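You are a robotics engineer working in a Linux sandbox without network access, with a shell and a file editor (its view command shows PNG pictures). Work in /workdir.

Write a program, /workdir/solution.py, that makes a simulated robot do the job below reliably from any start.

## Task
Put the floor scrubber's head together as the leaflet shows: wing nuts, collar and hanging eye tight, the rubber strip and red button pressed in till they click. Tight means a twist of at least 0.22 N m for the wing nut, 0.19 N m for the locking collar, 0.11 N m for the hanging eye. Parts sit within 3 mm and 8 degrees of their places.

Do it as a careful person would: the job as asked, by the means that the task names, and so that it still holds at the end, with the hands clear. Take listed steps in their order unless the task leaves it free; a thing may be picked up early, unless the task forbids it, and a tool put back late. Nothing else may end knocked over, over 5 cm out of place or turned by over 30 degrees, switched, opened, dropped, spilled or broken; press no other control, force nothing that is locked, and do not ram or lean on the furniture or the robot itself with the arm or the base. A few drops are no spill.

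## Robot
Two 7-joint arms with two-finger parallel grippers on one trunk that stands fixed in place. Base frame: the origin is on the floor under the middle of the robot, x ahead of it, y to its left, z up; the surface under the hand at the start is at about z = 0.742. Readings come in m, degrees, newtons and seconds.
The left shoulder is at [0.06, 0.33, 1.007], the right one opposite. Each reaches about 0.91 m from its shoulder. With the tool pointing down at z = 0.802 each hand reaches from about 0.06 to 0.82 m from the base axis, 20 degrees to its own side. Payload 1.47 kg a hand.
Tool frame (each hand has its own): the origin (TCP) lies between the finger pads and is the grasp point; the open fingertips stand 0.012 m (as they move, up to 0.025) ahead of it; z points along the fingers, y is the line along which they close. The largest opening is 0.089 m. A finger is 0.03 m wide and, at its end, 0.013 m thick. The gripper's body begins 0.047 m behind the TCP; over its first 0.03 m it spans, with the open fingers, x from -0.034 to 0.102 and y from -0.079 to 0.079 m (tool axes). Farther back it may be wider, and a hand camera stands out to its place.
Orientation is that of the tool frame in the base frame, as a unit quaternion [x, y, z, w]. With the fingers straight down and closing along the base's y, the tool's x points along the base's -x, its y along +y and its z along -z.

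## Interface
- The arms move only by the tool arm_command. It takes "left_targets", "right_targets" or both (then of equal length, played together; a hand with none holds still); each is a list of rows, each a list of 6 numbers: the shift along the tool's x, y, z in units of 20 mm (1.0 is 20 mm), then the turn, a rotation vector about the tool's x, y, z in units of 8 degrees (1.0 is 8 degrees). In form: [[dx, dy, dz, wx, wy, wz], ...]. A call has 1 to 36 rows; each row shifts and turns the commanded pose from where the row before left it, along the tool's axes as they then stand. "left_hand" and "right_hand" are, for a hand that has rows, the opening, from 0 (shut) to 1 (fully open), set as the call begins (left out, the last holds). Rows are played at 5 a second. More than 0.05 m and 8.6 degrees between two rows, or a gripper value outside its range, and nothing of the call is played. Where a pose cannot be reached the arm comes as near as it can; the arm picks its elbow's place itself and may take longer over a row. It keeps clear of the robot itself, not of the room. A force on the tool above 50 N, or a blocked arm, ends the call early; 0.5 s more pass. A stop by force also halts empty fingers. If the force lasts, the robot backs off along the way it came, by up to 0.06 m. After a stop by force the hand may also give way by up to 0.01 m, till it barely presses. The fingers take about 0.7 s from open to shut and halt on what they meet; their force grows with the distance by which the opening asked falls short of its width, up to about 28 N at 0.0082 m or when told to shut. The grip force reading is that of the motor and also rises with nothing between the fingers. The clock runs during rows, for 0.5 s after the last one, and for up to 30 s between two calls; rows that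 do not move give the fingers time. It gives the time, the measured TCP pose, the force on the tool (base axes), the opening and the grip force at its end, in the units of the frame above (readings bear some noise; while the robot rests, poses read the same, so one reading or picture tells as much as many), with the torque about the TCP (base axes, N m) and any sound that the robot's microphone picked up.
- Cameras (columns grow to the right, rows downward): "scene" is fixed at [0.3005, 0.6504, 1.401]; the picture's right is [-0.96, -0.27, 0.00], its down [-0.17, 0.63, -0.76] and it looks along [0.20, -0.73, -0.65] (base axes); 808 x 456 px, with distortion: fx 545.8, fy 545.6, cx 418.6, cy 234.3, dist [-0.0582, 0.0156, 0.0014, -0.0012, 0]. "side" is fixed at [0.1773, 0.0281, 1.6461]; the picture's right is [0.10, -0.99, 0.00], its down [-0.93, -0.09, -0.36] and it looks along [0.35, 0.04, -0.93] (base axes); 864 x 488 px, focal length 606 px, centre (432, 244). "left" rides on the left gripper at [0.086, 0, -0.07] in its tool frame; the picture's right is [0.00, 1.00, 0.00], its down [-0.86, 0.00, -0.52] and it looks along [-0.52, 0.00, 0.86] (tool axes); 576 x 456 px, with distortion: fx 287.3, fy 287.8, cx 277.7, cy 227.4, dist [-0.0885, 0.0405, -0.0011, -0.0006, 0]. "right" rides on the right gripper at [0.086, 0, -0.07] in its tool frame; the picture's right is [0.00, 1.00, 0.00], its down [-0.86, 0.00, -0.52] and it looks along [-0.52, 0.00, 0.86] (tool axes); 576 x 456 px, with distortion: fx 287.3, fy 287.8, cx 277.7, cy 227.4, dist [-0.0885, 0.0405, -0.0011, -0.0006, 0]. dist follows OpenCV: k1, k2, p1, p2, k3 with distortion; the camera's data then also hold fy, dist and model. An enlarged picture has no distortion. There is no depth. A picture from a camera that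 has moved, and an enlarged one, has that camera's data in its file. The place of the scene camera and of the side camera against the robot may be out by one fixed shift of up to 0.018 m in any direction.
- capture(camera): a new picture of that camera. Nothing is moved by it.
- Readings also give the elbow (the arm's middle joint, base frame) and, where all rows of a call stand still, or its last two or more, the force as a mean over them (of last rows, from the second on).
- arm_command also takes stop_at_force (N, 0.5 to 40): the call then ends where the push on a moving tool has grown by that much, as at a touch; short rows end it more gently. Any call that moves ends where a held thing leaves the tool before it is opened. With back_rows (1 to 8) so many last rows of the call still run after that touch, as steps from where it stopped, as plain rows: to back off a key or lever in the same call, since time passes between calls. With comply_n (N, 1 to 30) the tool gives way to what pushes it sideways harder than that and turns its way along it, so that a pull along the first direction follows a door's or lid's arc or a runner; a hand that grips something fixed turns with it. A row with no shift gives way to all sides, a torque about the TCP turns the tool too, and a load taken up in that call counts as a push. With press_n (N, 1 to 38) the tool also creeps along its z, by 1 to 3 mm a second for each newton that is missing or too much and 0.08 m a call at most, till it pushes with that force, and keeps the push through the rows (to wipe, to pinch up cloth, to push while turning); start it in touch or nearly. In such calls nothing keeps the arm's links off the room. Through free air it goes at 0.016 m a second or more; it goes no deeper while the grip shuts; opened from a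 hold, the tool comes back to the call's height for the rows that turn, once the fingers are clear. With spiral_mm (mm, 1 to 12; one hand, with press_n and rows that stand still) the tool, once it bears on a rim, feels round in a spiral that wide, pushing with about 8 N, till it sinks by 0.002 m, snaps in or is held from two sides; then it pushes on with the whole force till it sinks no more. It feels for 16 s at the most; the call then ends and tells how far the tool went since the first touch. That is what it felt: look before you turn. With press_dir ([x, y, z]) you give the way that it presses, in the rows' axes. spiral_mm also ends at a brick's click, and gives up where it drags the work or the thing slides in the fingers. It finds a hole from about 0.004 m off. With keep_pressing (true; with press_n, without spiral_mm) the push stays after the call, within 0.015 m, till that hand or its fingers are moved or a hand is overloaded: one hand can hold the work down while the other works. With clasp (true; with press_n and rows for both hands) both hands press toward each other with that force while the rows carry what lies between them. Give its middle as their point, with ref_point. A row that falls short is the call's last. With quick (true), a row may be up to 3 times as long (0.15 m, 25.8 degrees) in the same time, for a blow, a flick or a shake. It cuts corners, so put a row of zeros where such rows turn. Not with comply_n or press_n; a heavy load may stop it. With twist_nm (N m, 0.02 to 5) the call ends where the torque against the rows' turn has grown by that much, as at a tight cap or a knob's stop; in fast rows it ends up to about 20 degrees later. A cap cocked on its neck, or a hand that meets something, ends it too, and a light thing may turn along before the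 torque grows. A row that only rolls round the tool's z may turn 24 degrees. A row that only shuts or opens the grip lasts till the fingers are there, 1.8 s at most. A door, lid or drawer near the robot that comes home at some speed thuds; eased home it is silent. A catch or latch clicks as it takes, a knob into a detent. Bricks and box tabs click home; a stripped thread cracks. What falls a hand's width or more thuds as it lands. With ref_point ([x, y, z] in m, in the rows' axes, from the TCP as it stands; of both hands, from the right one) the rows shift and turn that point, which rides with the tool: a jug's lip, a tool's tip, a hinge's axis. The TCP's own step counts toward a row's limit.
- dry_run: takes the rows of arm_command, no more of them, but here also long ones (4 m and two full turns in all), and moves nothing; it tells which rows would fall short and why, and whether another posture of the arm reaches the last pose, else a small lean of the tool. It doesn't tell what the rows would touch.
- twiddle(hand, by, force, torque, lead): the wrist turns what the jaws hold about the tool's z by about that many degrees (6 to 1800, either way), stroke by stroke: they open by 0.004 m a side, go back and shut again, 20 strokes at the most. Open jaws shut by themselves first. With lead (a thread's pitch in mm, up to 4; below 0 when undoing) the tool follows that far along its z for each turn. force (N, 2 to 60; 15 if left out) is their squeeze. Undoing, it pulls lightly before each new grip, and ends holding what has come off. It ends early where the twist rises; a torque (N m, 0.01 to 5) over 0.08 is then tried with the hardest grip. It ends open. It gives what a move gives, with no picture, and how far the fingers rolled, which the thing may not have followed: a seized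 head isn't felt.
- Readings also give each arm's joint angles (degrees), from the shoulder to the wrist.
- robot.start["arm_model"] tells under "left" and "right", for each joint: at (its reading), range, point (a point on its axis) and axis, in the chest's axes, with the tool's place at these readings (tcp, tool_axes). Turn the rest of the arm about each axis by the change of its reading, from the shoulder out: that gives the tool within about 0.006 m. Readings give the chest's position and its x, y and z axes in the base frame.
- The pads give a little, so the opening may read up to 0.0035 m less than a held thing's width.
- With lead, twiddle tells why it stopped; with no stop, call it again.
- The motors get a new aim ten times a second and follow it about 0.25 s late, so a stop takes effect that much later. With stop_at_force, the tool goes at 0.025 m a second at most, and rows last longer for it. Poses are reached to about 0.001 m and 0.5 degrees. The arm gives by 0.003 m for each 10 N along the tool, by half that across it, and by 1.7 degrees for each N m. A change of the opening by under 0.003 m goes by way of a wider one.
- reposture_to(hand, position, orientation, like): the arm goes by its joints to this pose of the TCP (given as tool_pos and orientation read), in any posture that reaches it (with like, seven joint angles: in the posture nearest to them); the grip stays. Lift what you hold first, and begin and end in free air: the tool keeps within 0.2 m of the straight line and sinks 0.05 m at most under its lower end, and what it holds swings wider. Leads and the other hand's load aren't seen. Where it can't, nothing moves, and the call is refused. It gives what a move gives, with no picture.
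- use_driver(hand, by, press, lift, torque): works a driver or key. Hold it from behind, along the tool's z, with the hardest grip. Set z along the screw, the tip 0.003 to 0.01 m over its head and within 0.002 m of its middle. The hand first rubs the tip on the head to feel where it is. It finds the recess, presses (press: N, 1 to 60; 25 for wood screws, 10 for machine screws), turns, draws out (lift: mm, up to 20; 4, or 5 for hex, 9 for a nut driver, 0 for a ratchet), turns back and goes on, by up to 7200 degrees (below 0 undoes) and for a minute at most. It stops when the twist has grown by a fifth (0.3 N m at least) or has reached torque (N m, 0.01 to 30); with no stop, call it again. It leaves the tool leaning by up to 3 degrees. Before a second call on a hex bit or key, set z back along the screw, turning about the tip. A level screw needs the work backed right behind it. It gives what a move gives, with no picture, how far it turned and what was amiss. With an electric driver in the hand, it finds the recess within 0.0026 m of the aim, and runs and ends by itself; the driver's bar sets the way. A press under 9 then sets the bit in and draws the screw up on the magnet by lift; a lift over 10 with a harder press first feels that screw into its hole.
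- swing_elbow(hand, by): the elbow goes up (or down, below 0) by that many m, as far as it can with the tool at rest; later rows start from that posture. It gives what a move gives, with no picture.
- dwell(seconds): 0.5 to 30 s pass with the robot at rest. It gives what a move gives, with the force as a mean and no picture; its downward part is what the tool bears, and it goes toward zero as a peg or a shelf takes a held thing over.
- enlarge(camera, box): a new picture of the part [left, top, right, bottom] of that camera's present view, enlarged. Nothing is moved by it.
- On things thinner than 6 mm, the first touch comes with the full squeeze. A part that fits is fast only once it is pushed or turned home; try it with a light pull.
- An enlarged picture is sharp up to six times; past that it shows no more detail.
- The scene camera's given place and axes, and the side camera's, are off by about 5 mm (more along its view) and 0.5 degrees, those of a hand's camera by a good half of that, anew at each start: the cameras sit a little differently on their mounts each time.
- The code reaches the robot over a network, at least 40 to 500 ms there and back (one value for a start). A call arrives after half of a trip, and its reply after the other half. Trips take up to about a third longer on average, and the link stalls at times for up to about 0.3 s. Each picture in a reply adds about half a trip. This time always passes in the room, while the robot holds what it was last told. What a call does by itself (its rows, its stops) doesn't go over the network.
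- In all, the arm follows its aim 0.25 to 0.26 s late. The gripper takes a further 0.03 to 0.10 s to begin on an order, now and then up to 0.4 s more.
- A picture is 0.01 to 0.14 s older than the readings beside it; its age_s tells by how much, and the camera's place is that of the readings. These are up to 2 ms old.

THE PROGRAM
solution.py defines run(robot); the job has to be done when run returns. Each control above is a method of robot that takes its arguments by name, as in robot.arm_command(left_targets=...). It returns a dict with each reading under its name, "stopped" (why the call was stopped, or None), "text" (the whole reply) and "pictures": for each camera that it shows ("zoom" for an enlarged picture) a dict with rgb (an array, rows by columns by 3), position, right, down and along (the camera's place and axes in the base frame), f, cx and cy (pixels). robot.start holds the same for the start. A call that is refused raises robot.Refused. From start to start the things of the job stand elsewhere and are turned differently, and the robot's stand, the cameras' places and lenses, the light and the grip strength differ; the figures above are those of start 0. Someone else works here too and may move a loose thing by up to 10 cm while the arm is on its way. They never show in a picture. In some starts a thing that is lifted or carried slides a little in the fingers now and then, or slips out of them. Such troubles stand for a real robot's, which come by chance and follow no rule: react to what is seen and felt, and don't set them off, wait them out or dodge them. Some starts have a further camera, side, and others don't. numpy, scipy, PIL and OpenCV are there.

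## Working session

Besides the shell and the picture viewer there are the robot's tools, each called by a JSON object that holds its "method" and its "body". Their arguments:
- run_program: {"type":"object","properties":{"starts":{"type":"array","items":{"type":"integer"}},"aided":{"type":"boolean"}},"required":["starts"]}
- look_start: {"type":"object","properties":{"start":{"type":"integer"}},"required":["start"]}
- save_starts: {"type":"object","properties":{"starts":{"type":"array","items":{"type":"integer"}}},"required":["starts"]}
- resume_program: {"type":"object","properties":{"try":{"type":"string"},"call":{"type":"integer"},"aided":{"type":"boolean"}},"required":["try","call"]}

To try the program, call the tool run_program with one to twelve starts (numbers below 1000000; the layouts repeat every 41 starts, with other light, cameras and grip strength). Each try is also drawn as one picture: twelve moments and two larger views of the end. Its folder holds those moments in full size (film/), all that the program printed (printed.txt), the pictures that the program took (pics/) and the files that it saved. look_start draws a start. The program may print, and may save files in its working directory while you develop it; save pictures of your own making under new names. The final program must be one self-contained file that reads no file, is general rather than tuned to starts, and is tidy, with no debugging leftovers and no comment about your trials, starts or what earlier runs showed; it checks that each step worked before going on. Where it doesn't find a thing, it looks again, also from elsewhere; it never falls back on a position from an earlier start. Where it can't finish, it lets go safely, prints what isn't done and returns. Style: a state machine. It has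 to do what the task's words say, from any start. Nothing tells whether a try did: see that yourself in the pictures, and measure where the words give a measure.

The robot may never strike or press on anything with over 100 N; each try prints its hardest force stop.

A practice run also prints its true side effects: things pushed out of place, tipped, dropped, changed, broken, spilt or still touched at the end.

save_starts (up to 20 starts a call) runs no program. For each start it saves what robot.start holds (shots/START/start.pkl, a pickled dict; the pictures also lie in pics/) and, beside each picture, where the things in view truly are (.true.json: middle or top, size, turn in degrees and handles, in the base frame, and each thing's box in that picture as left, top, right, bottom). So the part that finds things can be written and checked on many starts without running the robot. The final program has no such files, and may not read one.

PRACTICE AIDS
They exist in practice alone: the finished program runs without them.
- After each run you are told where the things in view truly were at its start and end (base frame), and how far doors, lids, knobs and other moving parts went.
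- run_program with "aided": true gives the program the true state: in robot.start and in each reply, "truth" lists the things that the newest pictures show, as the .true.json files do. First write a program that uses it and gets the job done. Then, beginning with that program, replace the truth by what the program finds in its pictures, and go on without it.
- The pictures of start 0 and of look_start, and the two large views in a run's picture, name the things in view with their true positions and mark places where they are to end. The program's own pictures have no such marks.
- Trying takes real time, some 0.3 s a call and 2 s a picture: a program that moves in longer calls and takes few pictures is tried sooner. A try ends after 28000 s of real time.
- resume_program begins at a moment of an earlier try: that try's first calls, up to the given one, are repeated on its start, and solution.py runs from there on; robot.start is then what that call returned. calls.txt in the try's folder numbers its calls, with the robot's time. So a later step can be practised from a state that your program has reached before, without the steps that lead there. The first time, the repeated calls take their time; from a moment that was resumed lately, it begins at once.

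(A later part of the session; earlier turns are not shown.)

{"method": "run_program", "body": {"starts": [29,9,27,17,11,0,23,12], "aided": true}}

```text
start 29: the program ran to its end; ended at 1708 s after 783 calls; force stops 0; side effects: none; picture: runs/031_start29/film.png
truly, at the start (base frame, m): scrubber block middle [0.643, 0.049, 0.78], turned -94.0 degrees; socket plate middle [0.56, 0.119, 0.766], turned -87.0 degrees; collet middle [0.687, 0.239, 0.755], turned 124.0 degrees; wing nut middle [0.55, 0.24, 0.751], turned 160.0 degrees; wing nut middle [0.549, -0.238, 0.746], turned 34.0 degrees; locking collar middle [0.543, -0.006, 0.755], turned 33.0 degrees; rubber strip middle [0.71, 0.09, 0.76], turned -90.0 degrees; colour button middle [0.59, -0.152, 0.753], turned 167.0 degrees; hanging eye middle [0.64, -0.139, 0.763], turned 36.0 degrees; rail post middle [0.465, -0.288, 0.827], turned -90.0 degrees; short peg middle [0.375, -0.288, 0.782], turned -90.0 degrees; rail post middle [0.465, -0.348, 0.827], turned -90.0 degrees; short peg middle [0.31, -0.288, 0.782], turned -90.0 degrees; short peg middle [0.375, -0.345, 0.782], turned -90.0 degrees; short peg middle [0.31, -0.345, 0.782], turned -90.0 degrees; new washer middle [0.575, 0.33, 0.757], turned -90.0 degrees
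truly, at the end (base frame, m): scrubber block middle [0.642, 0.047, 0.78], turned -95.0 degrees; socket plate middle [0.636, 0.047, 0.818], turned -96.0 degrees; collet middle [0.636, 0.047, 0.838], turned 63.0 degrees; wing nut middle [0.641, 0.107, 0.811], turned -44.0 degrees; wing nut middle [0.63, -0.012, 0.811], turned 49.0 degrees; locking collar middle [0.636, 0.047, 0.842], turned 127.0 degrees; rubber strip middle [0.663, 0.045, 0.802], turned 85.0 degrees; colour button middle [0.624, -0.07, 0.797], turned -64.0 degrees; hanging eye middle [0.646, 0.165, 0.805], turned 1.0 degrees; cross handle middle [0.612, 0.465, 0.888], turned -90.0 degrees; chrome shroud middle [0.612, 0.465, 0.855], turned -90.0 degrees; brass headgear middle [0.612, 0.465, 0.863], turned -90.0 degrees; tap stand middle [0.61, 0.465, 0.793], turned -90.0 degrees; plate drainer leaflet middle [0.739, -0.55, 0.873], turned -90.0 degrees; cloth rail middle [0.53, -0.55, 0.759], turned -90.0 degrees; rail post middle [0.465, -0.348, 0.827], turned -90.0 degrees
wing nut, set_down: the part slipped out of the fingers
wing nut, set_down: the part slipped out of the fingers
wing nut, pick: the fingers did not close on it as expected
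The scrubber head is put together.

start 9: the program ran to its end; ended at 1542 s after 718 calls; force stops 0; side effects: none; picture: runs/031_start9/film.png
truly, at the start (base frame, m): scrubber block middle [0.59, 0.083, 0.78], turned -84.0 degrees; socket plate middle [0.514, 0.182, 0.766], turned -91.0 degrees; collet middle [0.488, 0.29, 0.753], turned 56.0 degrees; wing nut middle [0.506, 0.058, 0.754], turned 15.0 degrees; wing nut middle [0.592, -0.083, 0.754], turned -13.0 degrees; locking collar middle [0.491, -0.032, 0.755], turned -88.0 degrees; rubber strip middle [0.66, 0.14, 0.76], turned -90.0 degrees; colour button middle [0.594, -0.125, 0.753], turned -136.0 degrees; hanging eye middle [0.478, -0.113, 0.749], turned 94.0 degrees; cross handle middle [0.562, 0.515, 0.888], turned -90.0 degrees; chrome shroud middle [0.562, 0.515, 0.855], turned -90.0 degrees; brass headgear middle [0.562, 0.515, 0.863], turned -90.0 degrees; new washer middle [0.525, 0.38, 0.757], turned -90.0 degrees; rail post middle [0.415, -0.238, 0.827], turned -90.0 degrees; rail post middle [0.415, -0.298, 0.827], turned -90.0 degrees; short peg middle [0.325, -0.238, 0.782], turned -90.0 degrees
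truly, at the end (base frame, m): scrubber block middle [0.593, 0.088, 0.78], turned -86.0 degrees; socket plate middle [0.586, 0.087, 0.818], turned -86.0 degrees; collet middle [0.587, 0.086, 0.838], turned 60.0 degrees; wing nut middle [0.581, 0.148, 0.811], turned 58.0 degrees; wing nut middle [0.591, 0.028, 0.811], turned -84.0 degrees; locking collar middle [0.586, 0.087, 0.842], turned -159.0 degrees; rubber strip middle [0.614, 0.09, 0.802], turned -86.0 degrees; colour button middle [0.595, -0.03, 0.797], turned -119.0 degrees; hanging eye middle [0.577, 0.205, 0.805], turned 14.0 degrees; cross handle middle [0.562, 0.515, 0.888], turned -90.0 degrees; chrome shroud middle [0.562, 0.515, 0.855], turned -90.0 degrees; brass headgear middle [0.562, 0.515, 0.863], turned -90.0 degrees; plate drainer leaflet middle [0.689, -0.5, 0.873], turned -90.0 degrees; tap stand middle [0.56, 0.515, 0.793], turned -90.0 degrees; cloth rail middle [0.48, -0.5, 0.759], turned -90.0 degrees; spare tap leaflet middle [0.786, 0.515, 0.873], turned -90.0 degrees
socket plate, calibrate: the left hand fell short
socket plate, look: it was not seen
The scrubber head is put together.

start 27: the program ran to its end; ended at 1897 s after 818 calls; force stops 0; side effects: none; picture: runs/031_start27/film.png
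truly, at the start (base frame, m): scrubber block middle [0.593, -0.08, 0.78], turned -91.0 degrees; socket plate middle [0.556, 0.181, 0.766], turned 85.0 degrees; collet middle [0.5, -0.111, 0.755], turned 152.0 degrees; wing nut middle [0.65, 0.222, 0.754], turned 55.0 degrees; wing nut middle [0.611, -0.296, 0.75], turned 154.0 degrees; locking collar middle [0.47, -0.286, 0.755], turned -76.0 degrees; rubber strip middle [0.66, 0.04, 0.76], turned -90.0 degrees; colour button middle [0.528, 0.001, 0.753], turned -28.0 degrees; hanging eye middle [0.541, -0.254, 0.749], turned 176.0 degrees; rail post middle [0.415, -0.338, 0.827], turned -90.0 degrees; rail post middle [0.415, -0.398, 0.827], turned -90.0 degrees; short peg middle [0.325, -0.338, 0.782], turned -90.0 degrees; short peg middle [0.325, -0.395, 0.782], turned -90.0 degrees; short peg middle [0.26, -0.338, 0.782], turned -90.0 degrees; short peg middle [0.26, -0.395, 0.782], turned -90.0 degrees; cloth rail middle [0.48, -0.6, 0.759], turned -90.0 degrees
truly, at the end (base frame, m): scrubber block middle [0.592, -0.081, 0.78], turned -91.0 degrees; socket plate middle [0.585, -0.08, 0.818], turned 88.0 degrees; collet middle [0.585, -0.08, 0.838], turned 46.0 degrees; wing nut middle [0.586, -0.021, 0.811], turned -56.0 degrees; wing nut middle [0.584, -0.141, 0.811], turned 97.0 degrees; locking collar middle [0.585, -0.08, 0.842], turned -132.0 degrees; rubber strip middle [0.66, 0.04, 0.76], turned -90.0 degrees; colour button middle [0.528, 0.001, 0.753], turned -28.0 degrees; hanging eye middle [0.564, -0.249, 0.758], turned 179.0 degrees; cross handle middle [0.562, 0.415, 0.888], turned -90.0 degrees; chrome shroud middle [0.562, 0.415, 0.855], turned -90.0 degrees; plate drainer leaflet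 middle [0.689, -0.6, 0.873], turned -90.0 degrees; tap stand middle [0.56, 0.415, 0.793], turned -90.0 degrees; rail post middle [0.415, -0.398, 0.827], turned -90.0 degrees; scrap dish middle [0.545, 0.57, 0.755], turned -90.0 degrees; cloth rail middle [0.48, -0.6, 0.759], turned -90.0 degrees
hanging eye, pick: the fingers did not close on it as expected
hanging eye, pick: the fingers did not close on it as expected
hanging eye, look: it is not where it was seen
hanging eye, look: it is not where it was seen
hanging eye, look: it is not where it was seen
hanging eye, pick: it has been moved
hanging eye, look: it is not where it was seen
hanging eye, look: it is not where it was seen
hanging eye, pick: it has been moved
hanging eye, look: it is not where it was seen
Not done: hanging eye, red button, rubber strip

start 17: the program ran to its end; ended at 2340 s after 956 calls; force stops 0; side effects: none; picture: runs/031_start17/film.png
truly, at the start (base frame, m): scrubber block middle [0.656, 0.102, 0.78], turned -91.0 degrees; socket plate middle [0.566, 0.224, 0.766], turned -82.0 degrees; collet middle [0.654, 0.282, 0.755], turned 101.0 degrees; wing nut middle [0.684, 0.4, 0.754], turned -74.0 degrees; wing nut middle [0.674, -0.101, 0.754], turned 31.0 degrees; locking collar middle [0.565, 0.052, 0.755], turned 27.0 degrees; rubber strip middle [0.71, 0.19, 0.76], turned -90.0 degrees; colour button middle [0.518, -0.084, 0.753], turned 121.0 degrees; hanging eye middle [0.511, -0.131, 0.759], turned -93.0 degrees; rail post middle [0.465, -0.188, 0.827], turned -90.0 degrees; short peg middle [0.375, -0.188, 0.782], turned -90.0 degrees; rail post middle [0.465, -0.248, 0.827], turned -90.0 degrees; short peg middle [0.31, -0.188, 0.782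], turned -90.0 degrees; short peg middle [0.375, -0.245, 0.782], turned -90.0 degrees; short peg middle [0.31, -0.245, 0.782], turned -90.0 degrees; new washer middle [0.575, 0.43, 0.757], turned -90.0 degrees
truly, at the end (base frame, m): scrubber block middle [0.631, 0.093, 0.78], turned -92.0 degrees; socket plate middle [0.624, 0.093, 0.818], turned -92.0 degrees; collet middle [0.624, 0.093, 0.838], turned 58.0 degrees; wing nut middle [0.627, 0.153, 0.811], turned 136.0 degrees; wing nut middle [0.622, 0.033, 0.811], turned 90.0 degrees; locking collar middle [0.624, 0.093, 0.842], turned 69.0 degrees; rubber strip middle [0.652, 0.092, 0.802], turned 88.0 degrees; colour button middle [0.619, -0.025, 0.797], turned -149.0 degrees; hanging eye middle [0.629, 0.211, 0.805], turned -177.0 degrees; cross handle middle [0.612, 0.565, 0.888], turned -90.0 degrees; chrome shroud middle [0.612, 0.565, 0.855], turned -90.0 degrees; brass headgear middle [0.612, 0.565, 0.863], turned -90.0 degrees; tap stand middle [0.61, 0.565, 0.793], turned -90.0 degrees; plate drainer leaflet middle [0.739, -0.45, 0.873], turned -90.0 degrees; cloth rail middle [0.53, -0.45, 0.759], turned -90.0 degrees; new washer middle [0.575, 0.43, 0.757], turned -90.0 degrees
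wing nut, screw: the fingers did not close on it as expected
hanging eye, pick: the fingers did not close on it as expected
hanging eye, pick: the fingers did not close on it as expected
hanging eye, pick: the fingers did not close on it as expected
hanging eye, pick: the fingers did not close on it as expected
hanging eye, pick: the fingers did not close on it as expected
hanging eye, insert: the left hand fell short
The scrubber head is put together.

start 11: the program ran to its end; ended at 1516 s after 668 calls; force stops 0; side effects: none; picture: runs/031_start11/film.png
truly, at the start (base frame, m): scrubber block middle [0.706, -0.05, 0.78], turned -89.0 degrees; socket plate middle [0.609, 0.071, 0.766], turned -84.0 degrees; collet middle [0.628, -0.039, 0.755], turned -89.0 degrees; wing nut middle [0.711, 0.245, 0.754], turned 169.0 degrees; wing nut middle [0.664, -0.277, 0.75], turned -25.0 degrees; locking collar middle [0.571, -0.161, 0.755], turned 80.0 degrees; rubber strip middle [0.76, 0.04, 0.76], turned -90.0 degrees; colour button middle [0.679, -0.233, 0.753], turned -154.0 degrees; hanging eye middle [0.631, -0.169, 0.763], turned 103.0 degrees; rail post middle [0.515, -0.338, 0.827], turned -90.0 degrees; short peg middle [0.425, -0.338, 0.782], turned -90.0 degrees; short peg middle [0.36, -0.338, 0.782], turned -90.0 degrees; rail post middle [0.515, -0.398, 0.827], turned -90.0 degrees; short peg middle [0.425, -0.395, 0.782], turned -90.0 degrees; short peg middle [0.36, -0.395, 0.782], turned -90.0 degrees; new washer middle [0.625, 0.28, 0.757], turned -90.0 degrees
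truly, at the end (base frame, m): scrubber block middle [0.687, -0.048, 0.78], turned -89.0 degrees; socket plate middle [0.68, -0.049, 0.818], turned -89.0 degrees; collet middle [0.68, -0.05, 0.838], turned -29.0 degrees; wing nut middle [0.679, 0.011, 0.811], turned 23.0 degrees; wing nut middle [0.681, -0.109, 0.811], turned -82.0 degrees; locking collar middle [0.68, -0.049, 0.842], turned 53.0 degrees; rubber strip middle [0.708, -0.048, 0.802], turned -89.0 degrees; colour button middle [0.682, -0.167, 0.797], turned -50.0 degrees; hanging eye middle [0.678, 0.069, 0.805], turned 125.0 degrees; cross handle middle [0.662, 0.415, 0.888], turned -90.0 degrees; chrome shroud middle [0.662, 0.415, 0.855], turned -90.0 degrees; brass headgear middle [0.662, 0.415, 0.863], turned -90.0 degrees; rail post middle [0.515, -0.398, 0.827], turned -90.0 degrees; rail post middle [0.515, -0.338, 0.827], turned -90.0 degrees; cloth rail middle [0.58, -0.6, 0.759], turned -90.0 degrees; scrap dish middle [0.645, 0.57, 0.755], turned -90.0 degrees
The scrubber head is put together.

start 0: the program ran to its end; ended at 1309 s after 662 calls; force stops 0; side effects: none; picture: runs/031_start0/film.png
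truly, at the start (base frame, m): scrubber block middle [0.593, 0.029, 0.78], turned -88.0 degrees; socket plate middle [0.504, 0.17, 0.766], turned -87.0 degrees; collet middle [0.526, 0.054, 0.755], turned -95.0 degrees; wing nut middle [0.519, 0.286, 0.752], turned 131.0 degrees; wing nut middle [0.463, -0.052, 0.754], turned -107.0 degrees; locking collar middle [0.522, -0.036, 0.755], turned -93.0 degrees; rubber strip middle [0.66, 0.14, 0.76], turned -90.0 degrees; colour button middle [0.655, -0.084, 0.753], turned 175.0 degrees; hanging eye middle [0.612, -0.16, 0.763], turned -98.0 degrees; rail post middle [0.415, -0.238, 0.827], turned -90.0 degrees; rail post middle [0.415, -0.298, 0.827], turned -90.0 degrees; short peg middle [0.325, -0.238, 0.782], turned -90.0 degrees; short peg middle [0.325, -0.295, 0.782], turned -90.0 degrees; short peg middle [0.26, -0.238, 0.782], turned -90.0 degrees; new washer middle [0.525, 0.38, 0.757], turned -90.0 degrees; short peg middle [0.26, -0.295, 0.782], turned -90.0 degrees
truly, at the end (base frame, m): scrubber block middle [0.594, 0.021, 0.78], turned -89.0 degrees; socket plate middle [0.587, 0.021, 0.818], turned -89.0 degrees; collet middle [0.587, 0.021, 0.838], turned 161.0 degrees; wing nut middle [0.586, 0.08, 0.811], turned -51.0 degrees; wing nut middle [0.587, -0.04, 0.811], turned 96.0 degrees; locking collar middle [0.587, 0.021, 0.842], turned -178.0 degrees; rubber strip middle [0.615, 0.021, 0.802], turned -89.0 degrees; colour button middle [0.588, -0.098, 0.797], turned 101.0 degrees; hanging eye middle [0.586, 0.138, 0.805], turned -38.0 degrees; cross handle middle [0.562, 0.515, 0.888], turned -90.0 degrees; chrome shroud middle [0.562, 0.515, 0.855], turned -90.0 degrees; brass headgear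 middle [0.562, 0.515, 0.863], turned -90.0 degrees; plate drainer leaflet middle [0.689, -0.5, 0.873], turned -90.0 degrees; tap stand middle [0.56, 0.515, 0.793], turned -90.0 degrees; cloth rail middle [0.48, -0.5, 0.759], turned -90.0 degrees; spare tap leaflet middle [0.786, 0.515, 0.873], turned -90.0 degrees
The scrubber head is put together.

start 23: the program ran to its end; ended at 1413 s after 626 calls; force stops 0; side effects: none; picture: runs/031_start23/film.png
truly, at the start (base frame, m): scrubber block middle [0.639, 0.015, 0.78], turned -85.0 degrees; socket plate middle [0.562, 0.13, 0.766], turned -90.0 degrees; collet middle [0.611, -0.165, 0.755], turned 176.0 degrees; wing nut middle [0.514, 0.112, 0.754], turned -112.0 degrees; wing nut middle [0.7, -0.174, 0.754], turned 45.0 degrees; locking collar middle [0.614, -0.231, 0.754], turned -168.0 degrees; rubber strip middle [0.71, 0.09, 0.76], turned -90.0 degrees; colour button middle [0.564, 0.031, 0.753], turned -179.0 degrees; hanging eye middle [0.672, -0.234, 0.759], turned -1.0 degrees; rail post middle [0.465, -0.288, 0.827], turned -90.0 degrees; rail post middle [0.465, -0.348, 0.827], turned -90.0 degrees; short peg middle [0.375, -0.288, 0.782], turned -90.0 degrees; short peg middle [0.31, -0.288, 0.782], turned -90.0 degrees; short peg middle [0.375, -0.345, 0.782], turned -90.0 degrees; short peg middle [0.31, -0.345, 0.782], turned -90.0 degrees; new washer middle [0.575, 0.33, 0.757], turned -90.0 degrees
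truly, at the end (base frame, m): scrubber block middle [0.642, 0.013, 0.78], turned -86.0 degrees; socket plate middle [0.635, 0.011, 0.818], turned -85.0 degrees; collet middle [0.635, 0.012, 0.838], turned -164.0 degrees; wing nut middle [0.63, 0.072, 0.811], turned 131.0 degrees; wing nut middle [0.639, -0.048, 0.811], turned 103.0 degrees; locking collar middle [0.635, 0.011, 0.842], turned -157.0 degrees; rubber strip middle [0.663, 0.014, 0.802], turned 94.0 degrees; colour button middle [0.644, -0.106, 0.797], turned -108.0 degrees; hanging eye middle [0.626, 0.13, 0.805], turned 129.0 degrees; cross handle middle [0.612, 0.465, 0.888], turned -90.0 degrees; chrome shroud middle [0.612, 0.465, 0.855], turned -90.0 degrees; brass headgear middle [0.612, 0.465, 0.863], turned -90.0 degrees; plate drainer leaflet middle [0.739, -0.55, 0.873], turned -90.0 degrees; tap stand middle [0.61, 0.465, 0.793], turned -90.0 degrees; cloth rail middle [0.53, -0.55, 0.759], turned -90.0 degrees; rail post middle [0.465, -0.348, 0.827], turned -90.0 degrees
The scrubber head is put together.

start 12: the program ran to its end; ended at 1329 s after 627 calls; force stops 0; side effects: none; picture: runs/031_start12/film.png
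truly, at the start (base frame, m): scrubber block middle [0.685, 0.099, 0.78], turned -91.0 degrees; socket plate middle [0.612, 0.23, 0.766], turned -90.0 degrees; collet middle [0.594, 0.094, 0.755], turned -19.0 degrees; wing nut middle [0.71, 0.282, 0.754], turned -53.0 degrees; wing nut middle [0.711, -0.105, 0.754], turned -15.0 degrees; locking collar middle [0.57, 0.019, 0.755], turned -56.0 degrees; rubber strip middle [0.76, 0.19, 0.76], turned -90.0 degrees; colour button middle [0.751, 0.007, 0.753], turned 130.0 degrees; hanging eye middle [0.633, -0.067, 0.763], turned 5.0 degrees; short peg middle [0.36, -0.188, 0.782], turned -90.0 degrees; rail post middle [0.515, -0.188, 0.827], turned -90.0 degrees; short peg middle [0.425, -0.188, 0.782], turned -90.0 degrees; short peg middle [0.36, -0.245, 0.782], turned -90.0 degrees; rail post middle [0.515, -0.248, 0.827], turned -90.0 degrees; short peg middle [0.425, -0.245, 0.782], turned -90.0 degrees; new washer middle [0.625, 0.43, 0.757], turned -90.0 degrees
truly, at the end (base frame, m): scrubber block middle [0.685, 0.104, 0.78], turned -92.0 degrees; socket plate middle [0.677, 0.104, 0.818], turned -92.0 degrees; collet middle [0.678, 0.104, 0.838], turned -85.0 degrees; wing nut middle [0.68, 0.164, 0.811], turned 52.0 degrees; wing nut middle [0.676, 0.044, 0.811], turned -99.0 degrees; locking collar middle [0.677, 0.104, 0.842], turned 42.0 degrees; rubber strip middle [0.706, 0.103, 0.802], turned -92.0 degrees; colour button middle [0.674, -0.014, 0.797], turned 80.0 degrees; hanging eye middle [0.682, 0.222, 0.805], turned 4.0 degrees; cross handle middle [0.662, 0.565, 0.888], turned -90.0 degrees; chrome shroud middle [0.662, 0.565, 0.855], turned -90.0 degrees; brass headgear middle [0.662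, 0.565, 0.863], turned -90.0 degrees; cloth rail middle [0.58, -0.45, 0.759], turned -90.0 degrees; tap stand middle [0.66, 0.565, 0.793], turned -90.0 degrees; new washer middle [0.625, 0.43, 0.757], turned -90.0 degrees; drainer frame middle [0.425, -0.45, 0.76], turned -90.0 degrees
The scrubber head is put together.
```

```bash
cd /workdir; python q.py 031 9 11 0 23 12 | grep -v "twists\|snap\|SCREW\|PRESS\|FINISH\|put together"
```

```text
== 031_start0
[947s c90] PICK wing nut
    hand #18 q0.58 d[-0.11 0.1 -0.28] r[-3.55 0.73 -0.69] err[-0.39 -0.35 -1.44] tt20
[982s c104] INSERT wing nut
    3 touches
[2232s c588] INSERT red button
[2291s c611] PICK rubber strip
    hand #83 q0.28 d[ 0.07 0.2 -0. ] r[-0.01 -0. 0.07] err[ 0.57 -0.07 -0.4 ] tt3
[2303s c623] CARRY rubber strip
    hand #85 q0.30 d[ 0.06 -0. -0. ] r[-0.14 -0. -0.04] err[-0.36 0.04 -0.77] tt3
[2317s c630] INSERT_STRIP rubber strip
    BLOCK #86 q0.78 moved [3.17 0.93] -0.69
[2374s c651] CHECK rubber strip
    BLOCK #88 q0.48 moved [ 3.02 -0.4 ] -0.21
== 031_start9
[120s c29] CALIBRATE socket plate
    left j [ 12.3 20.8 10.6 102.7 -4.6 56.9 -12.7] p [577.6 125.2 893.4] aimgap 0.0 F [ 0. -0.5 -0.3]
    right j [-16.3 11. -5.1 91.4 1.1 77.5 -0.6] p [ 559.8 -519.8 1040.1] aimgap 0.7 F [-0.4 0.4 -0.4]
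    >>> socket plate, calibrate: the left hand fell short
[205s c44] RECOVER socket plate
[206s c45] LOOK socket plate
    left j [ 12.2 18.8 10.9 99.8 -4.1 61.8 -13. ] p [577.4 124.7 927. ] aimgap 0.1 F [ 0. 0.6 -0.7]
    right j [-16.3 11. -5.1 91.4 1.1 77.5 -0.6] p [ 559.8 -519.9 1040.1] aimgap 0.6 F [-0.4 0.2 -0.5]
    >>> socket plate, look: it was not seen
[206s c45] RECOVER socket plate
[997s c101] PICK socket plate
    hand #16 q0.45 d[ 1.13 0.41 -0.54] r[ 0.13 -1.47 0.25] err[0.15 0.18 0.2 ] tt0
[2134s c549] SET_DOWN hanging eye
[2161s c560] PICK hanging eye
    left cost 23.4 w25.5 point in tool [-12.5 0. 22.37] lean -42 picklean 58 spin 39 (180, 0) side 0
[2455s c658] INSERT red button
[2518s c680] PICK rubber strip
    hand #92 q0.27 d[-0.35 0. 0.01] r[ 0.09 -0. 0.05] err[-0.19 0.23 -0.8 ] tt1
[2538s c693] CARRY rubber strip
    hand #94 q0.32 d[-0.03 -0.06 0. ] r[ 0.21 -0. -0.03] err[ 0.26 0.4 -0.71] tt2
[2555s c700] INSERT_STRIP rubber strip
[2573s c708] CHECK rubber strip
    BLOCK #95 q0.44 moved [-3.51 1.22] -0.05
== 031_start11
[2290s c584] LOOK rubber strip
    part #84 q0.26 [759.38 41.47 744. ] yaw 90.1 tilt 0.0 err[-0.62 1.47 0. ] tt0
[2341s c594] MAKE_ROOM rubber strip
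[2435s c617] PICK rubber strip
    left cost 13.2 w6.0 point in tool [ 0. 0. 22.17] lean -16 picklean 18 spin 109 (180, 4) side -1
[2489s c644] CHECK rubber strip
    BLOCK #91 q0.60 moved [-3.01 0.25] 0.15
    seated #93 q0.32 [ 0.18 0.01 -10.62] yaw -0.3 tilt 1.4 err[ 0.03 -0.31 -1.63] tt0
[2543s c658] CHECK rubber strip
    seated #96 q0.32 [ 0.1 0.47 -9.51] yaw -0.0 tilt 0.7 err[ 0.13 -1.07 0.49] tt0
== 031_start12
[1983s c477] CHECK hanging eye
    seated #66 q0.66 [ 0.19 -0.28 -5.94] yaw 90.1 tilt 0.4 err[-0.24 -0.1 -1.87] tt0
[2195s c544] PICK red button
    left cost 8.6 w17.8 point in tool [-5. 0. 22.5] lean 16 picklean 16 spin -3 (150, 0) side 0
[2299s c590] PICK rubber strip
    left cost 8.3 w6.0 point in tool [-5. 0. 20.17] lean -8 picklean 9 spin 98 (180, 4) side -1
    hand #83 q0.15 d[ 0.12 -0.3 -0.02] r[-0.01 0. 0.12] err[ 0.49 0.62 -1.33] tt1
[2312s c601] CARRY rubber strip
    hand #85 q0.27 d[-0.75 -0.11 0.11] r[ 0.09 -0. -0.06] err[ 0.17 0.05 -1.23] tt3
[2338s c608] INSERT_STRIP rubber strip
== 031_start23
[2292s c555] PICK red button
    hand #75 q0.55 d[ 0.99 0.16 -0.99] r[ 0.28 -1.77 2.99] err[0.67 0.13 1.33] tt0
[2324s c567] INSERT red button
[2391s c589] PICK rubber strip
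    left cost 9.3 w6.0 point in tool [-5. 0. 22.17] lean 0 picklean 0 spin 107 (180, 0) side 1
    hand #82 q0.30 d[-0.64 -0.18 -0. ] r[ 0.1 -0. 0.03] err[ 0.13 -0.01 1.05] tt2
[2410s c600] CARRY rubber strip
    hand #84 q0.20 d[-0.05 0. 0. ] r[ 0.13 0. -0. ] err[ 0.14 0.72 -0.05] tt3
[2454s c607] INSERT_STRIP rubber strip
```

```bash
cd /workdir && awk '/LOOK hanging eye/{f=1} f' runs/031_start27/dev.txt | grep -v "CHOOSE\|rubber strip\|red button\|STRIP\| j \[\|RECOVER\|SURVEY\|reposture" | head -75 | cut -c1-170; echo; awk '/LOOK hanging eye/{f=1} f' runs/031_start17/dev.txt | grep -v "CHOOSE\|rubber strip\|red button\|STRIP\| j \[\|RECOVER\|SURVEY\|reposture\|PLAN" | head -90 | cut -c1-170
```

```text
[1002s real 1987 sim 962 c472] LOOK hanging eye
      part #62 q0.71 [ 539.74 -272.33  751.34] yaw 176.8 tilt 98.7 err[-0.26 -0.5  -0.39] tt99
[1013s real 1999 sim 968 c476] PLAN hanging eye
[1013s real 2013 sim 968 c477] PICK hanging eye
      right cost 13.8 w36.0 point in tool [-5.    0.   21.76] lean 99 picklean 0 spin -9 (0, 0) side None
      feel 3 free off [ 0.06 -0.9  -0.34] F [-0.4 -0.5  0.3] 
      feel 2.5 free off [ 0.46 -0.6   0.36] F [-0.6  0.   0.5] 
      grip w 15.6 ff 27.2
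hanging eye, pick: the fingers did not close on it as expected
[1078s real 2088 sim 1006 c511] SORT hanging eye
      hanging eye [ 548.84 -221.88  750.45] yaw -20.5 tilt 92.3 err[ 0.48 10.22  0.73] tt99
[1078s real 2126 sim 1006 c511] LOOK hanging eye
      part #64 q0.69 [ 546.14 -267.12  751.44] yaw -166.1 tilt 98.7 err[-0.14 -0.78 -0.29] tt99
[1118s real 2150 sim 1022 c515] PLAN hanging eye
[1118s real 2163 sim 1022 c516] PICK hanging eye
      right cost 19.4 w35.6 point in tool [-5.    0.   21.79] lean -95 picklean 16 spin -9 (0, 0) side None
      feel 3 free off [ 0.03 -0.01 -0.86] F [0.7 0.3 0.2] 
      feel 2.5 free off [ 0.33 -0.91  0.54] F [-0.4  0.4  0.6] 
      grip w 5.0 ff 26.9
hanging eye, pick: the fingers did not close on it as expected
[1182s real 2242 sim 1066 c551] SORT hanging eye
      hanging eye [ 563.58 -251.34  744.67] yaw 169.4 tilt 0.0 err[-0.42 -2.34  4.74] tt112
[1182s real 2289 sim 1066 c551] LOOK hanging eye
      part #66 q0.28 [ 570.34 -247.59  743.85] yaw 0.1 tilt 9.6 err[3.62 0.12 3.67] tt112
hanging eye, look: it is not where it was seen
[1273s real 2398 sim 1126 c587] SORT hanging eye
      hanging eye [ 577.19 -249.49  748.28] yaw -64.2 tilt 93.5 err[ -3.1   -8.24 -10.83] tt112
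[1273s real 2458 sim 1126 c587] LOOK hanging eye
      part #68 q0.22 [ 566.84 -251.53  743.41] yaw 177.1 tilt 10.2 err[ 4.86 -0.06  3.19] tt112
hanging eye, look: it is not where it was seen
[1365s real 2575 sim 1185 c621] SORT hanging eye
      hanging eye [ 560.56 -248.76  744.7 ] yaw -4.0 tilt 4.7 err[-2.42  1.32  4.71] tt112
[1365s real 2638 sim 1185 c621] LOOK hanging eye
      part #70 q0.20 [ 569.56 -253.23  747.91] yaw 168.1 tilt 18.5 err[6.79 1.38 7.04] tt112
hanging eye, look: it is not where it was seen
[1457s real 2724 sim 1240 c654] SORT hanging eye
      hanging eye [ 569.84 -249.29  746.72] yaw 0.3 tilt 0.0 err[ 5.84 -0.29  6.79] tt112
[1457s real 2766 sim 1240 c654] LOOK hanging eye
      part #72 q0.29 [ 570.42 -248.58  748.87] yaw 1.5 tilt 4.7 err[ 7.47 -0.61  8.88] tt112
[1498s real 2789 sim 1255 c658] PLAN hanging eye
[1498s real 2793 sim 1255 c663] PICK hanging eye
      right cost 1.4 w25.5 point in tool [ 0.    0.   19.87] lean 0 picklean 5 spin -97 (0, 0) side 0
hanging eye, pick: it has been moved
[1559s real 2853 sim 1292 c698] SORT hanging eye
      hanging eye [ 575.85 -247.07  750.06] yaw -59.2 tilt 95.8 err[-3.67 -7.14 -9.77] tt112
[1559s real 2896 sim 1292 c698] LOOK hanging eye
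      part #74 q0.16 [ 582.18 -242.83  753.12] yaw -92.8 tilt 111.0 err[  1.31   5.9  -11.35] tt112
hanging eye, look: it is not where it was seen
[1652s real 2976 sim 1339 c731] SORT hanging eye
      hanging eye [ 569.3  -247.95  746.16] yaw -4.8 tilt 6.2 err[3.48 1.71 6.13] tt112
[1652s real 3015 sim 1339 c731] LOOK hanging eye
      part #76 q0.26 [ 566.33 -248.3   742.34] yaw 0.5 tilt 7.1 err[ 4.29 -0.37  2.27] tt112
hanging eye, look: it is not where it was seen
[1744s real 3102 sim 1388 c764] SORT hanging eye
      hanging eye [ 577.52 -253.25  745.57] yaw 131.3 tilt 0.0 err[13.52 -4.25  5.64] tt112
[1744s real 3137 sim 1388 c764] LOOK hanging eye
      part #78 q0.30 [ 567.74 -247.17  740.61] yaw -0.3 tilt 7.1 err[2.14 0.26 0.54] tt112
[1785s real 3160 sim 1404 c768] PLAN hanging eye
[1785s real 3164 sim 1404 c776] PICK hanging eye
      right cost 2.3 w25.5 point in tool [-5.    0.   18.37] lean 8 picklean 14 spin 81 (180, 0) side 0
hanging eye, pick: it has been moved
[1842s real 3222 sim 1439 c811] SORT hanging eye
      hanging eye [ 576.15 -248.03  749.9 ] yaw -59.6 tilt 95.3 err[-3.49 -7.92 -9.77] tt112
[1842s real 3263 sim 1439 c811] LOOK hanging eye
      part #80 q0.17 [ 555.94 -264.94  755.28] yaw 171.5 tilt 108.1 err[-4.81  0.93 -8.34] tt112
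hanging eye, look: it is not where it was seen
[1883s real 3285 sim 1454 c815] FINISH hanging eye

[1137s real 2065 sim 1051 c498] LOOK hanging eye
      part #67 q0.75 [ 511.1  -130.81  739.48] yaw 85.8 tilt 0.0 err[ 0.1   0.19 -1.45] tt0
[1152s real 2084 sim 1058 c503] PICK hanging eye
      left cost 2.8 w25.5 point in tool [-0.    0.   18.37] lean 8 picklean 8 spin -139 (180, 0) side 0
      feel 3 free off [-0.23  0.94  0.39] F [-0.5 -0.3 -0.1] 
      feel 2.5 free off [ 0.17 -0.16  0.89] F [ 0.1  0.4 -0.1] 
      grip w 0.0 ff 22.3
hanging eye, pick: the fingers did not close on it as expected
[1217s real 2161 sim 1103 c540] SORT hanging eye
      hanging eye [ 518.54 -134.65  749.35] yaw 89.9 tilt 98.7 err[-1.6   0.33  1.62] tt99
[1217s real 2187 sim 1103 c540] LOOK hanging eye
      part #69 q0.68 [ 519.33 -135.26  748.11] yaw 89.4 tilt 100.1 err[-0.87 -0.22 -0.05] tt99
[1266s real 2231 sim 1123 c546] PICK hanging eye
      right cost 11.2 w36.0 point in tool [ 0.    0.   21.76] lean -100 picklean 0 spin -112 (0, 0) side None
      feel 3 free off [-0.24 -0.33 -0.46] F [0.9 0.2 0.6] 
      feel 2.5 TOUCH off [-1.04  0.17  0.24] F [ 0.5  0.3 -0.4] 
      grip w 15.5 ff 28.1
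hanging eye, pick: the fingers did not close on it as expected
[1348s real 2333 sim 1178 c586] SORT hanging eye
      hanging eye [ 565.98 -115.53  752.06] yaw -46.2 tilt 96.1 err[6.79 6.28 5.13] tt99
[1348s real 2383 sim 1178 c586] LOOK hanging eye
      part #71 q0.70 [ 527.45 -133.26  747.79] yaw 87.9 tilt 98.8 err[-0.7   0.3   0.01] tt99
[1407s real 2435 sim 1199 c593] PICK hanging eye
      left cost 12.6 w36.1 point in tool [-5.    0.   21.75] lean 99 picklean 0 spin -46 (0, 0) side None
      feel 3 free off [ 0.14 -0.09  0.1 ] F [ 0.3 -0.2  0. ] 
      feel 2.5 free off [ 0.04 -0.09  0.5 ] F [0.3 0.4 0.1] 
      grip w 13.2 ff 28.2
hanging eye, pick: the fingers did not close on it as expected
[1468s real 2538 sim 1252 c630] SORT hanging eye
      hanging eye [ 578.48 -136.93  751.71] yaw -102.2 tilt 98.7 err[7.02 1.86 3.98] tt99
[1468s real 2599 sim 1252 c630] LOOK hanging eye
      part #73 q0.65 [ 535.5  -138.58  747.44] yaw 100.4 tilt 98.7 err[-0.94 -0.35 -0.29] tt99
[1527s real 2645 sim 1272 c638] PICK hanging eye
      right cost 10.4 w35.9 point in tool [ 0.    0.   21.77] lean 99 picklean 0 spin 69 (0, 0) side None
      feel 3 free off [-0.55 -0.35  0.45] F [-1.  -0.3  0.3] 
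      feel 2.5 free off [ 0.85  0.65 -0.55] F [ 0.3  0.3 -0.5] 
      grip w 11.6 ff 27.9
hanging eye, pick: the fingers did not close on it as expected
[1594s real 2727 sim 1319 c672] SORT hanging eye
      hanging eye [ 559.6  -153.33  748.53] yaw -155.5 tilt 95.5 err[ 5.04 -2.01  1.78] tt98
[1594s real 2765 sim 1319 c672] LOOK hanging eye
      part #75 q0.63 [ 530.28 -143.4   747.66] yaw 116.4 tilt 98.7 err[-0.72 -0.46 -0.07] tt98
[1654s real 2805 sim 1336 c681] PICK hanging eye
      right cost 14.5 w35.8 point in tool [-12.5    0.    21.77] lean -95 picklean 16 spin -96 (0, 0) side None
      feel 3 free off [0.04 1.23 0.16] F [-0.5  0.7  0. ] 
      feel 2.5 free off [0.74 0.33 0.26] F [0.2 0.2 0.4] 
      grip w 13.9 ff 27.9
hanging eye, pick: the fingers did not close on it as expected
[1723s real 2882 sim 1376 c716] SORT hanging eye
      hanging eye [ 566.63 -149.63  746.05] yaw -139.5 tilt 88.5 err[4.94 1.15 1.53] tt99
[1723s real 2917 sim 1376 c716] LOOK hanging eye
      part #77 q0.55 [ 552.89 -156.2   746.53] yaw 179.0 tilt 95.3 err[ 3.05 -1.21 -0.15] tt99
[1777s real 2943 sim 1394 c722] PICK hanging eye
      left cost 21.6 w25.5 point in tool [-12.5    0.    22.37] lean -42 picklean 53 spin -49 (180, 0) side 0
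      feel 3 free off [0.55 0.42 1.05] F [0.1 0.7 0.3] 
      feel 2.5 free off [ 0.55  0.12 -0.15] F [-0.1 -0.4 -0.3] 
      grip w 25.6 ff 28.1
      hand #78 q0.52 d[-0.06 -0.15  0.07] r[-0.02  0.93  0.06] err[ 3.54 -2.34  0.56] tt99
[1795s real 2954 sim 1403 c730] CARRY hanging eye
      BLOCK #79 q0.75 moved [-0.3  -0.02] -0.06
      hand #80 q0.52 d[-0.19 -0.07  0.22] r[-10.06   0.45   9.56] err[ 1.95  0.52 -1.08] tt60
      hand #81 q0.57 d[-0.01  0.07  0.07] r[-0.5   0.95  0.38] err[-2.04  0.12 -1.47] tt27
[1813s real 2974 sim 1417 c737] INSERT hanging eye
      feel 2 TOUCH off [ 0.73 -0.41  7.63] F [ 0.5 -0.2 -0.3] held [-0.8   0.2   1.79] yaw -0.1 tilt 0.3
      hand #82 q0.56 d[-0.11 -0.08 -0.03] r[-10.05  -0.54   9.97] err[-0.81 -0.47 -0.32] tt26
      feel 2 TOUCH off [0.31 0.79 9.46] F [0.1 0.1 0.1] held [-0.   -0.76  3.83] yaw -0.1 tilt 0.4
      hand #83 q0.67 d[-0.09 -0.07 -0.06] r[-8.1   3.51  7.75] err[-0.45 -0.3   0.  ] tt13
      !! left arm_command  ['left hand out of reach, approached as far as the arm can: row 2 (row 2: the arm is stretched; short by 0.003 m and 3.0 degrees)']
      feel 2 TOUCH off [-3.14  0.47  6.84] F [-0.2  0.7  1.2] held [ 1.94 -0.44  0.52] yaw -0.3 tilt 2.9
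      !! left arm_command  ['left hand out of reach, approached as far as the arm can: row 1 (row 1: the arm is stretched; short by 0.004 m and 1.0 degrees)']
hanging eye, insert: the left hand fell short
      feel 3 free off [-0.75 -0.38 -0.46] F [-0.1 -0.4 -0.2] held [ 82.6  380.55 -44.76] yaw -178.5 tilt 95.4
      feel 2 TOUCH off [-0.41 -0.13 10.53] F [ 0.3 -0.9  1.2] held [ 82.57 380.63 -44.75] yaw -178.3 tilt 95.4
[1851s real 3005 sim 1446 c756] LOOK hanging eye
      part #84 q0.70 [ 550.65 -156.63  748.23] yaw 178.7 tilt 99.5 err[ 0.26 -0.82  0.24] tt99
[1861s real 3020 sim 1451 c761] PICK hanging eye
      left cost 27.2 w25.5 point in tool [-12.5    0.    22.37] lean -42 picklean 58 spin -49 (180, 0) side 0
      feel 3 free off [ 0.26  0.82 -0.53] F [-0.1  0.2  0.7] 
      feel 2.5 free off [-0.84  0.12 -0.53] F [ 0.6 -0.2  0.3] 
      grip w 25.7 ff 27.7
      hand #85 q0.63 d[-0.16 -0.33 -0.03] r[-0.41  0.96  0.53] err[ 0.71 -0.62  0.54] tt99
[1883s real 3032 sim 1460 c768] CARRY hanging eye
      BLOCK #86 q0.77 moved [ 7.24 -2.43] 0.86
      hand #87 q0.63 d[-0.07 -0.07  0.08] r[-0.34  0.48  0.33] err[ 0.57 -0.56 -0.24] tt41
      hand #88 q0.68 d[0.04 0.02 0.07] r[-0.18 -0.11  0.19] err[-0.39 -0.07 -0.81] tt2
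[1902s real 3051 sim 1475 c775] INSERT hanging eye
      feel 2 TOUCH off [0.21 0.42 2.41] F [-0.7 -0.4  0.3] held [-0.31 -0.46 -3.31] yaw -0.1 tilt 0.3
[1911s real 3057 sim 1481 c779] CHECK hanging eye
      BLOCK #89 q0.57 moved [0.63 0.03] -0.08
      BLOCK #90 q0.63 moved [-0.45 -0.37] 0.03
```

```bash
cd /workdir && ls && wc -l src/*.py
```

```text
__pycache__
build.py
cal0.py
dev.py
devrun.py
ed.py
exp.py
layouts.py
lib.py
lv.py
mont.py
pics
prof.py
q.py
rect.py
runs
shapefit.py
shots
show.py
solution.py
src
src_v0
start0
t.py
t2.py
tab.py
tcal.py
tdiag.py
tplan.py
tsort.py
tsurvey.py
v
    92 src/p10_geometry.py
   205 src/p20_shapes.py
   200 src/p30_vision.py
   137 src/p35_search.py
   286 src/p40_arm.py
   169 src/p50_parts.py
   166 src/p55_sight.py
   229 src/p60_plan.py
   513 src/p70_job.py
  1997 total
```

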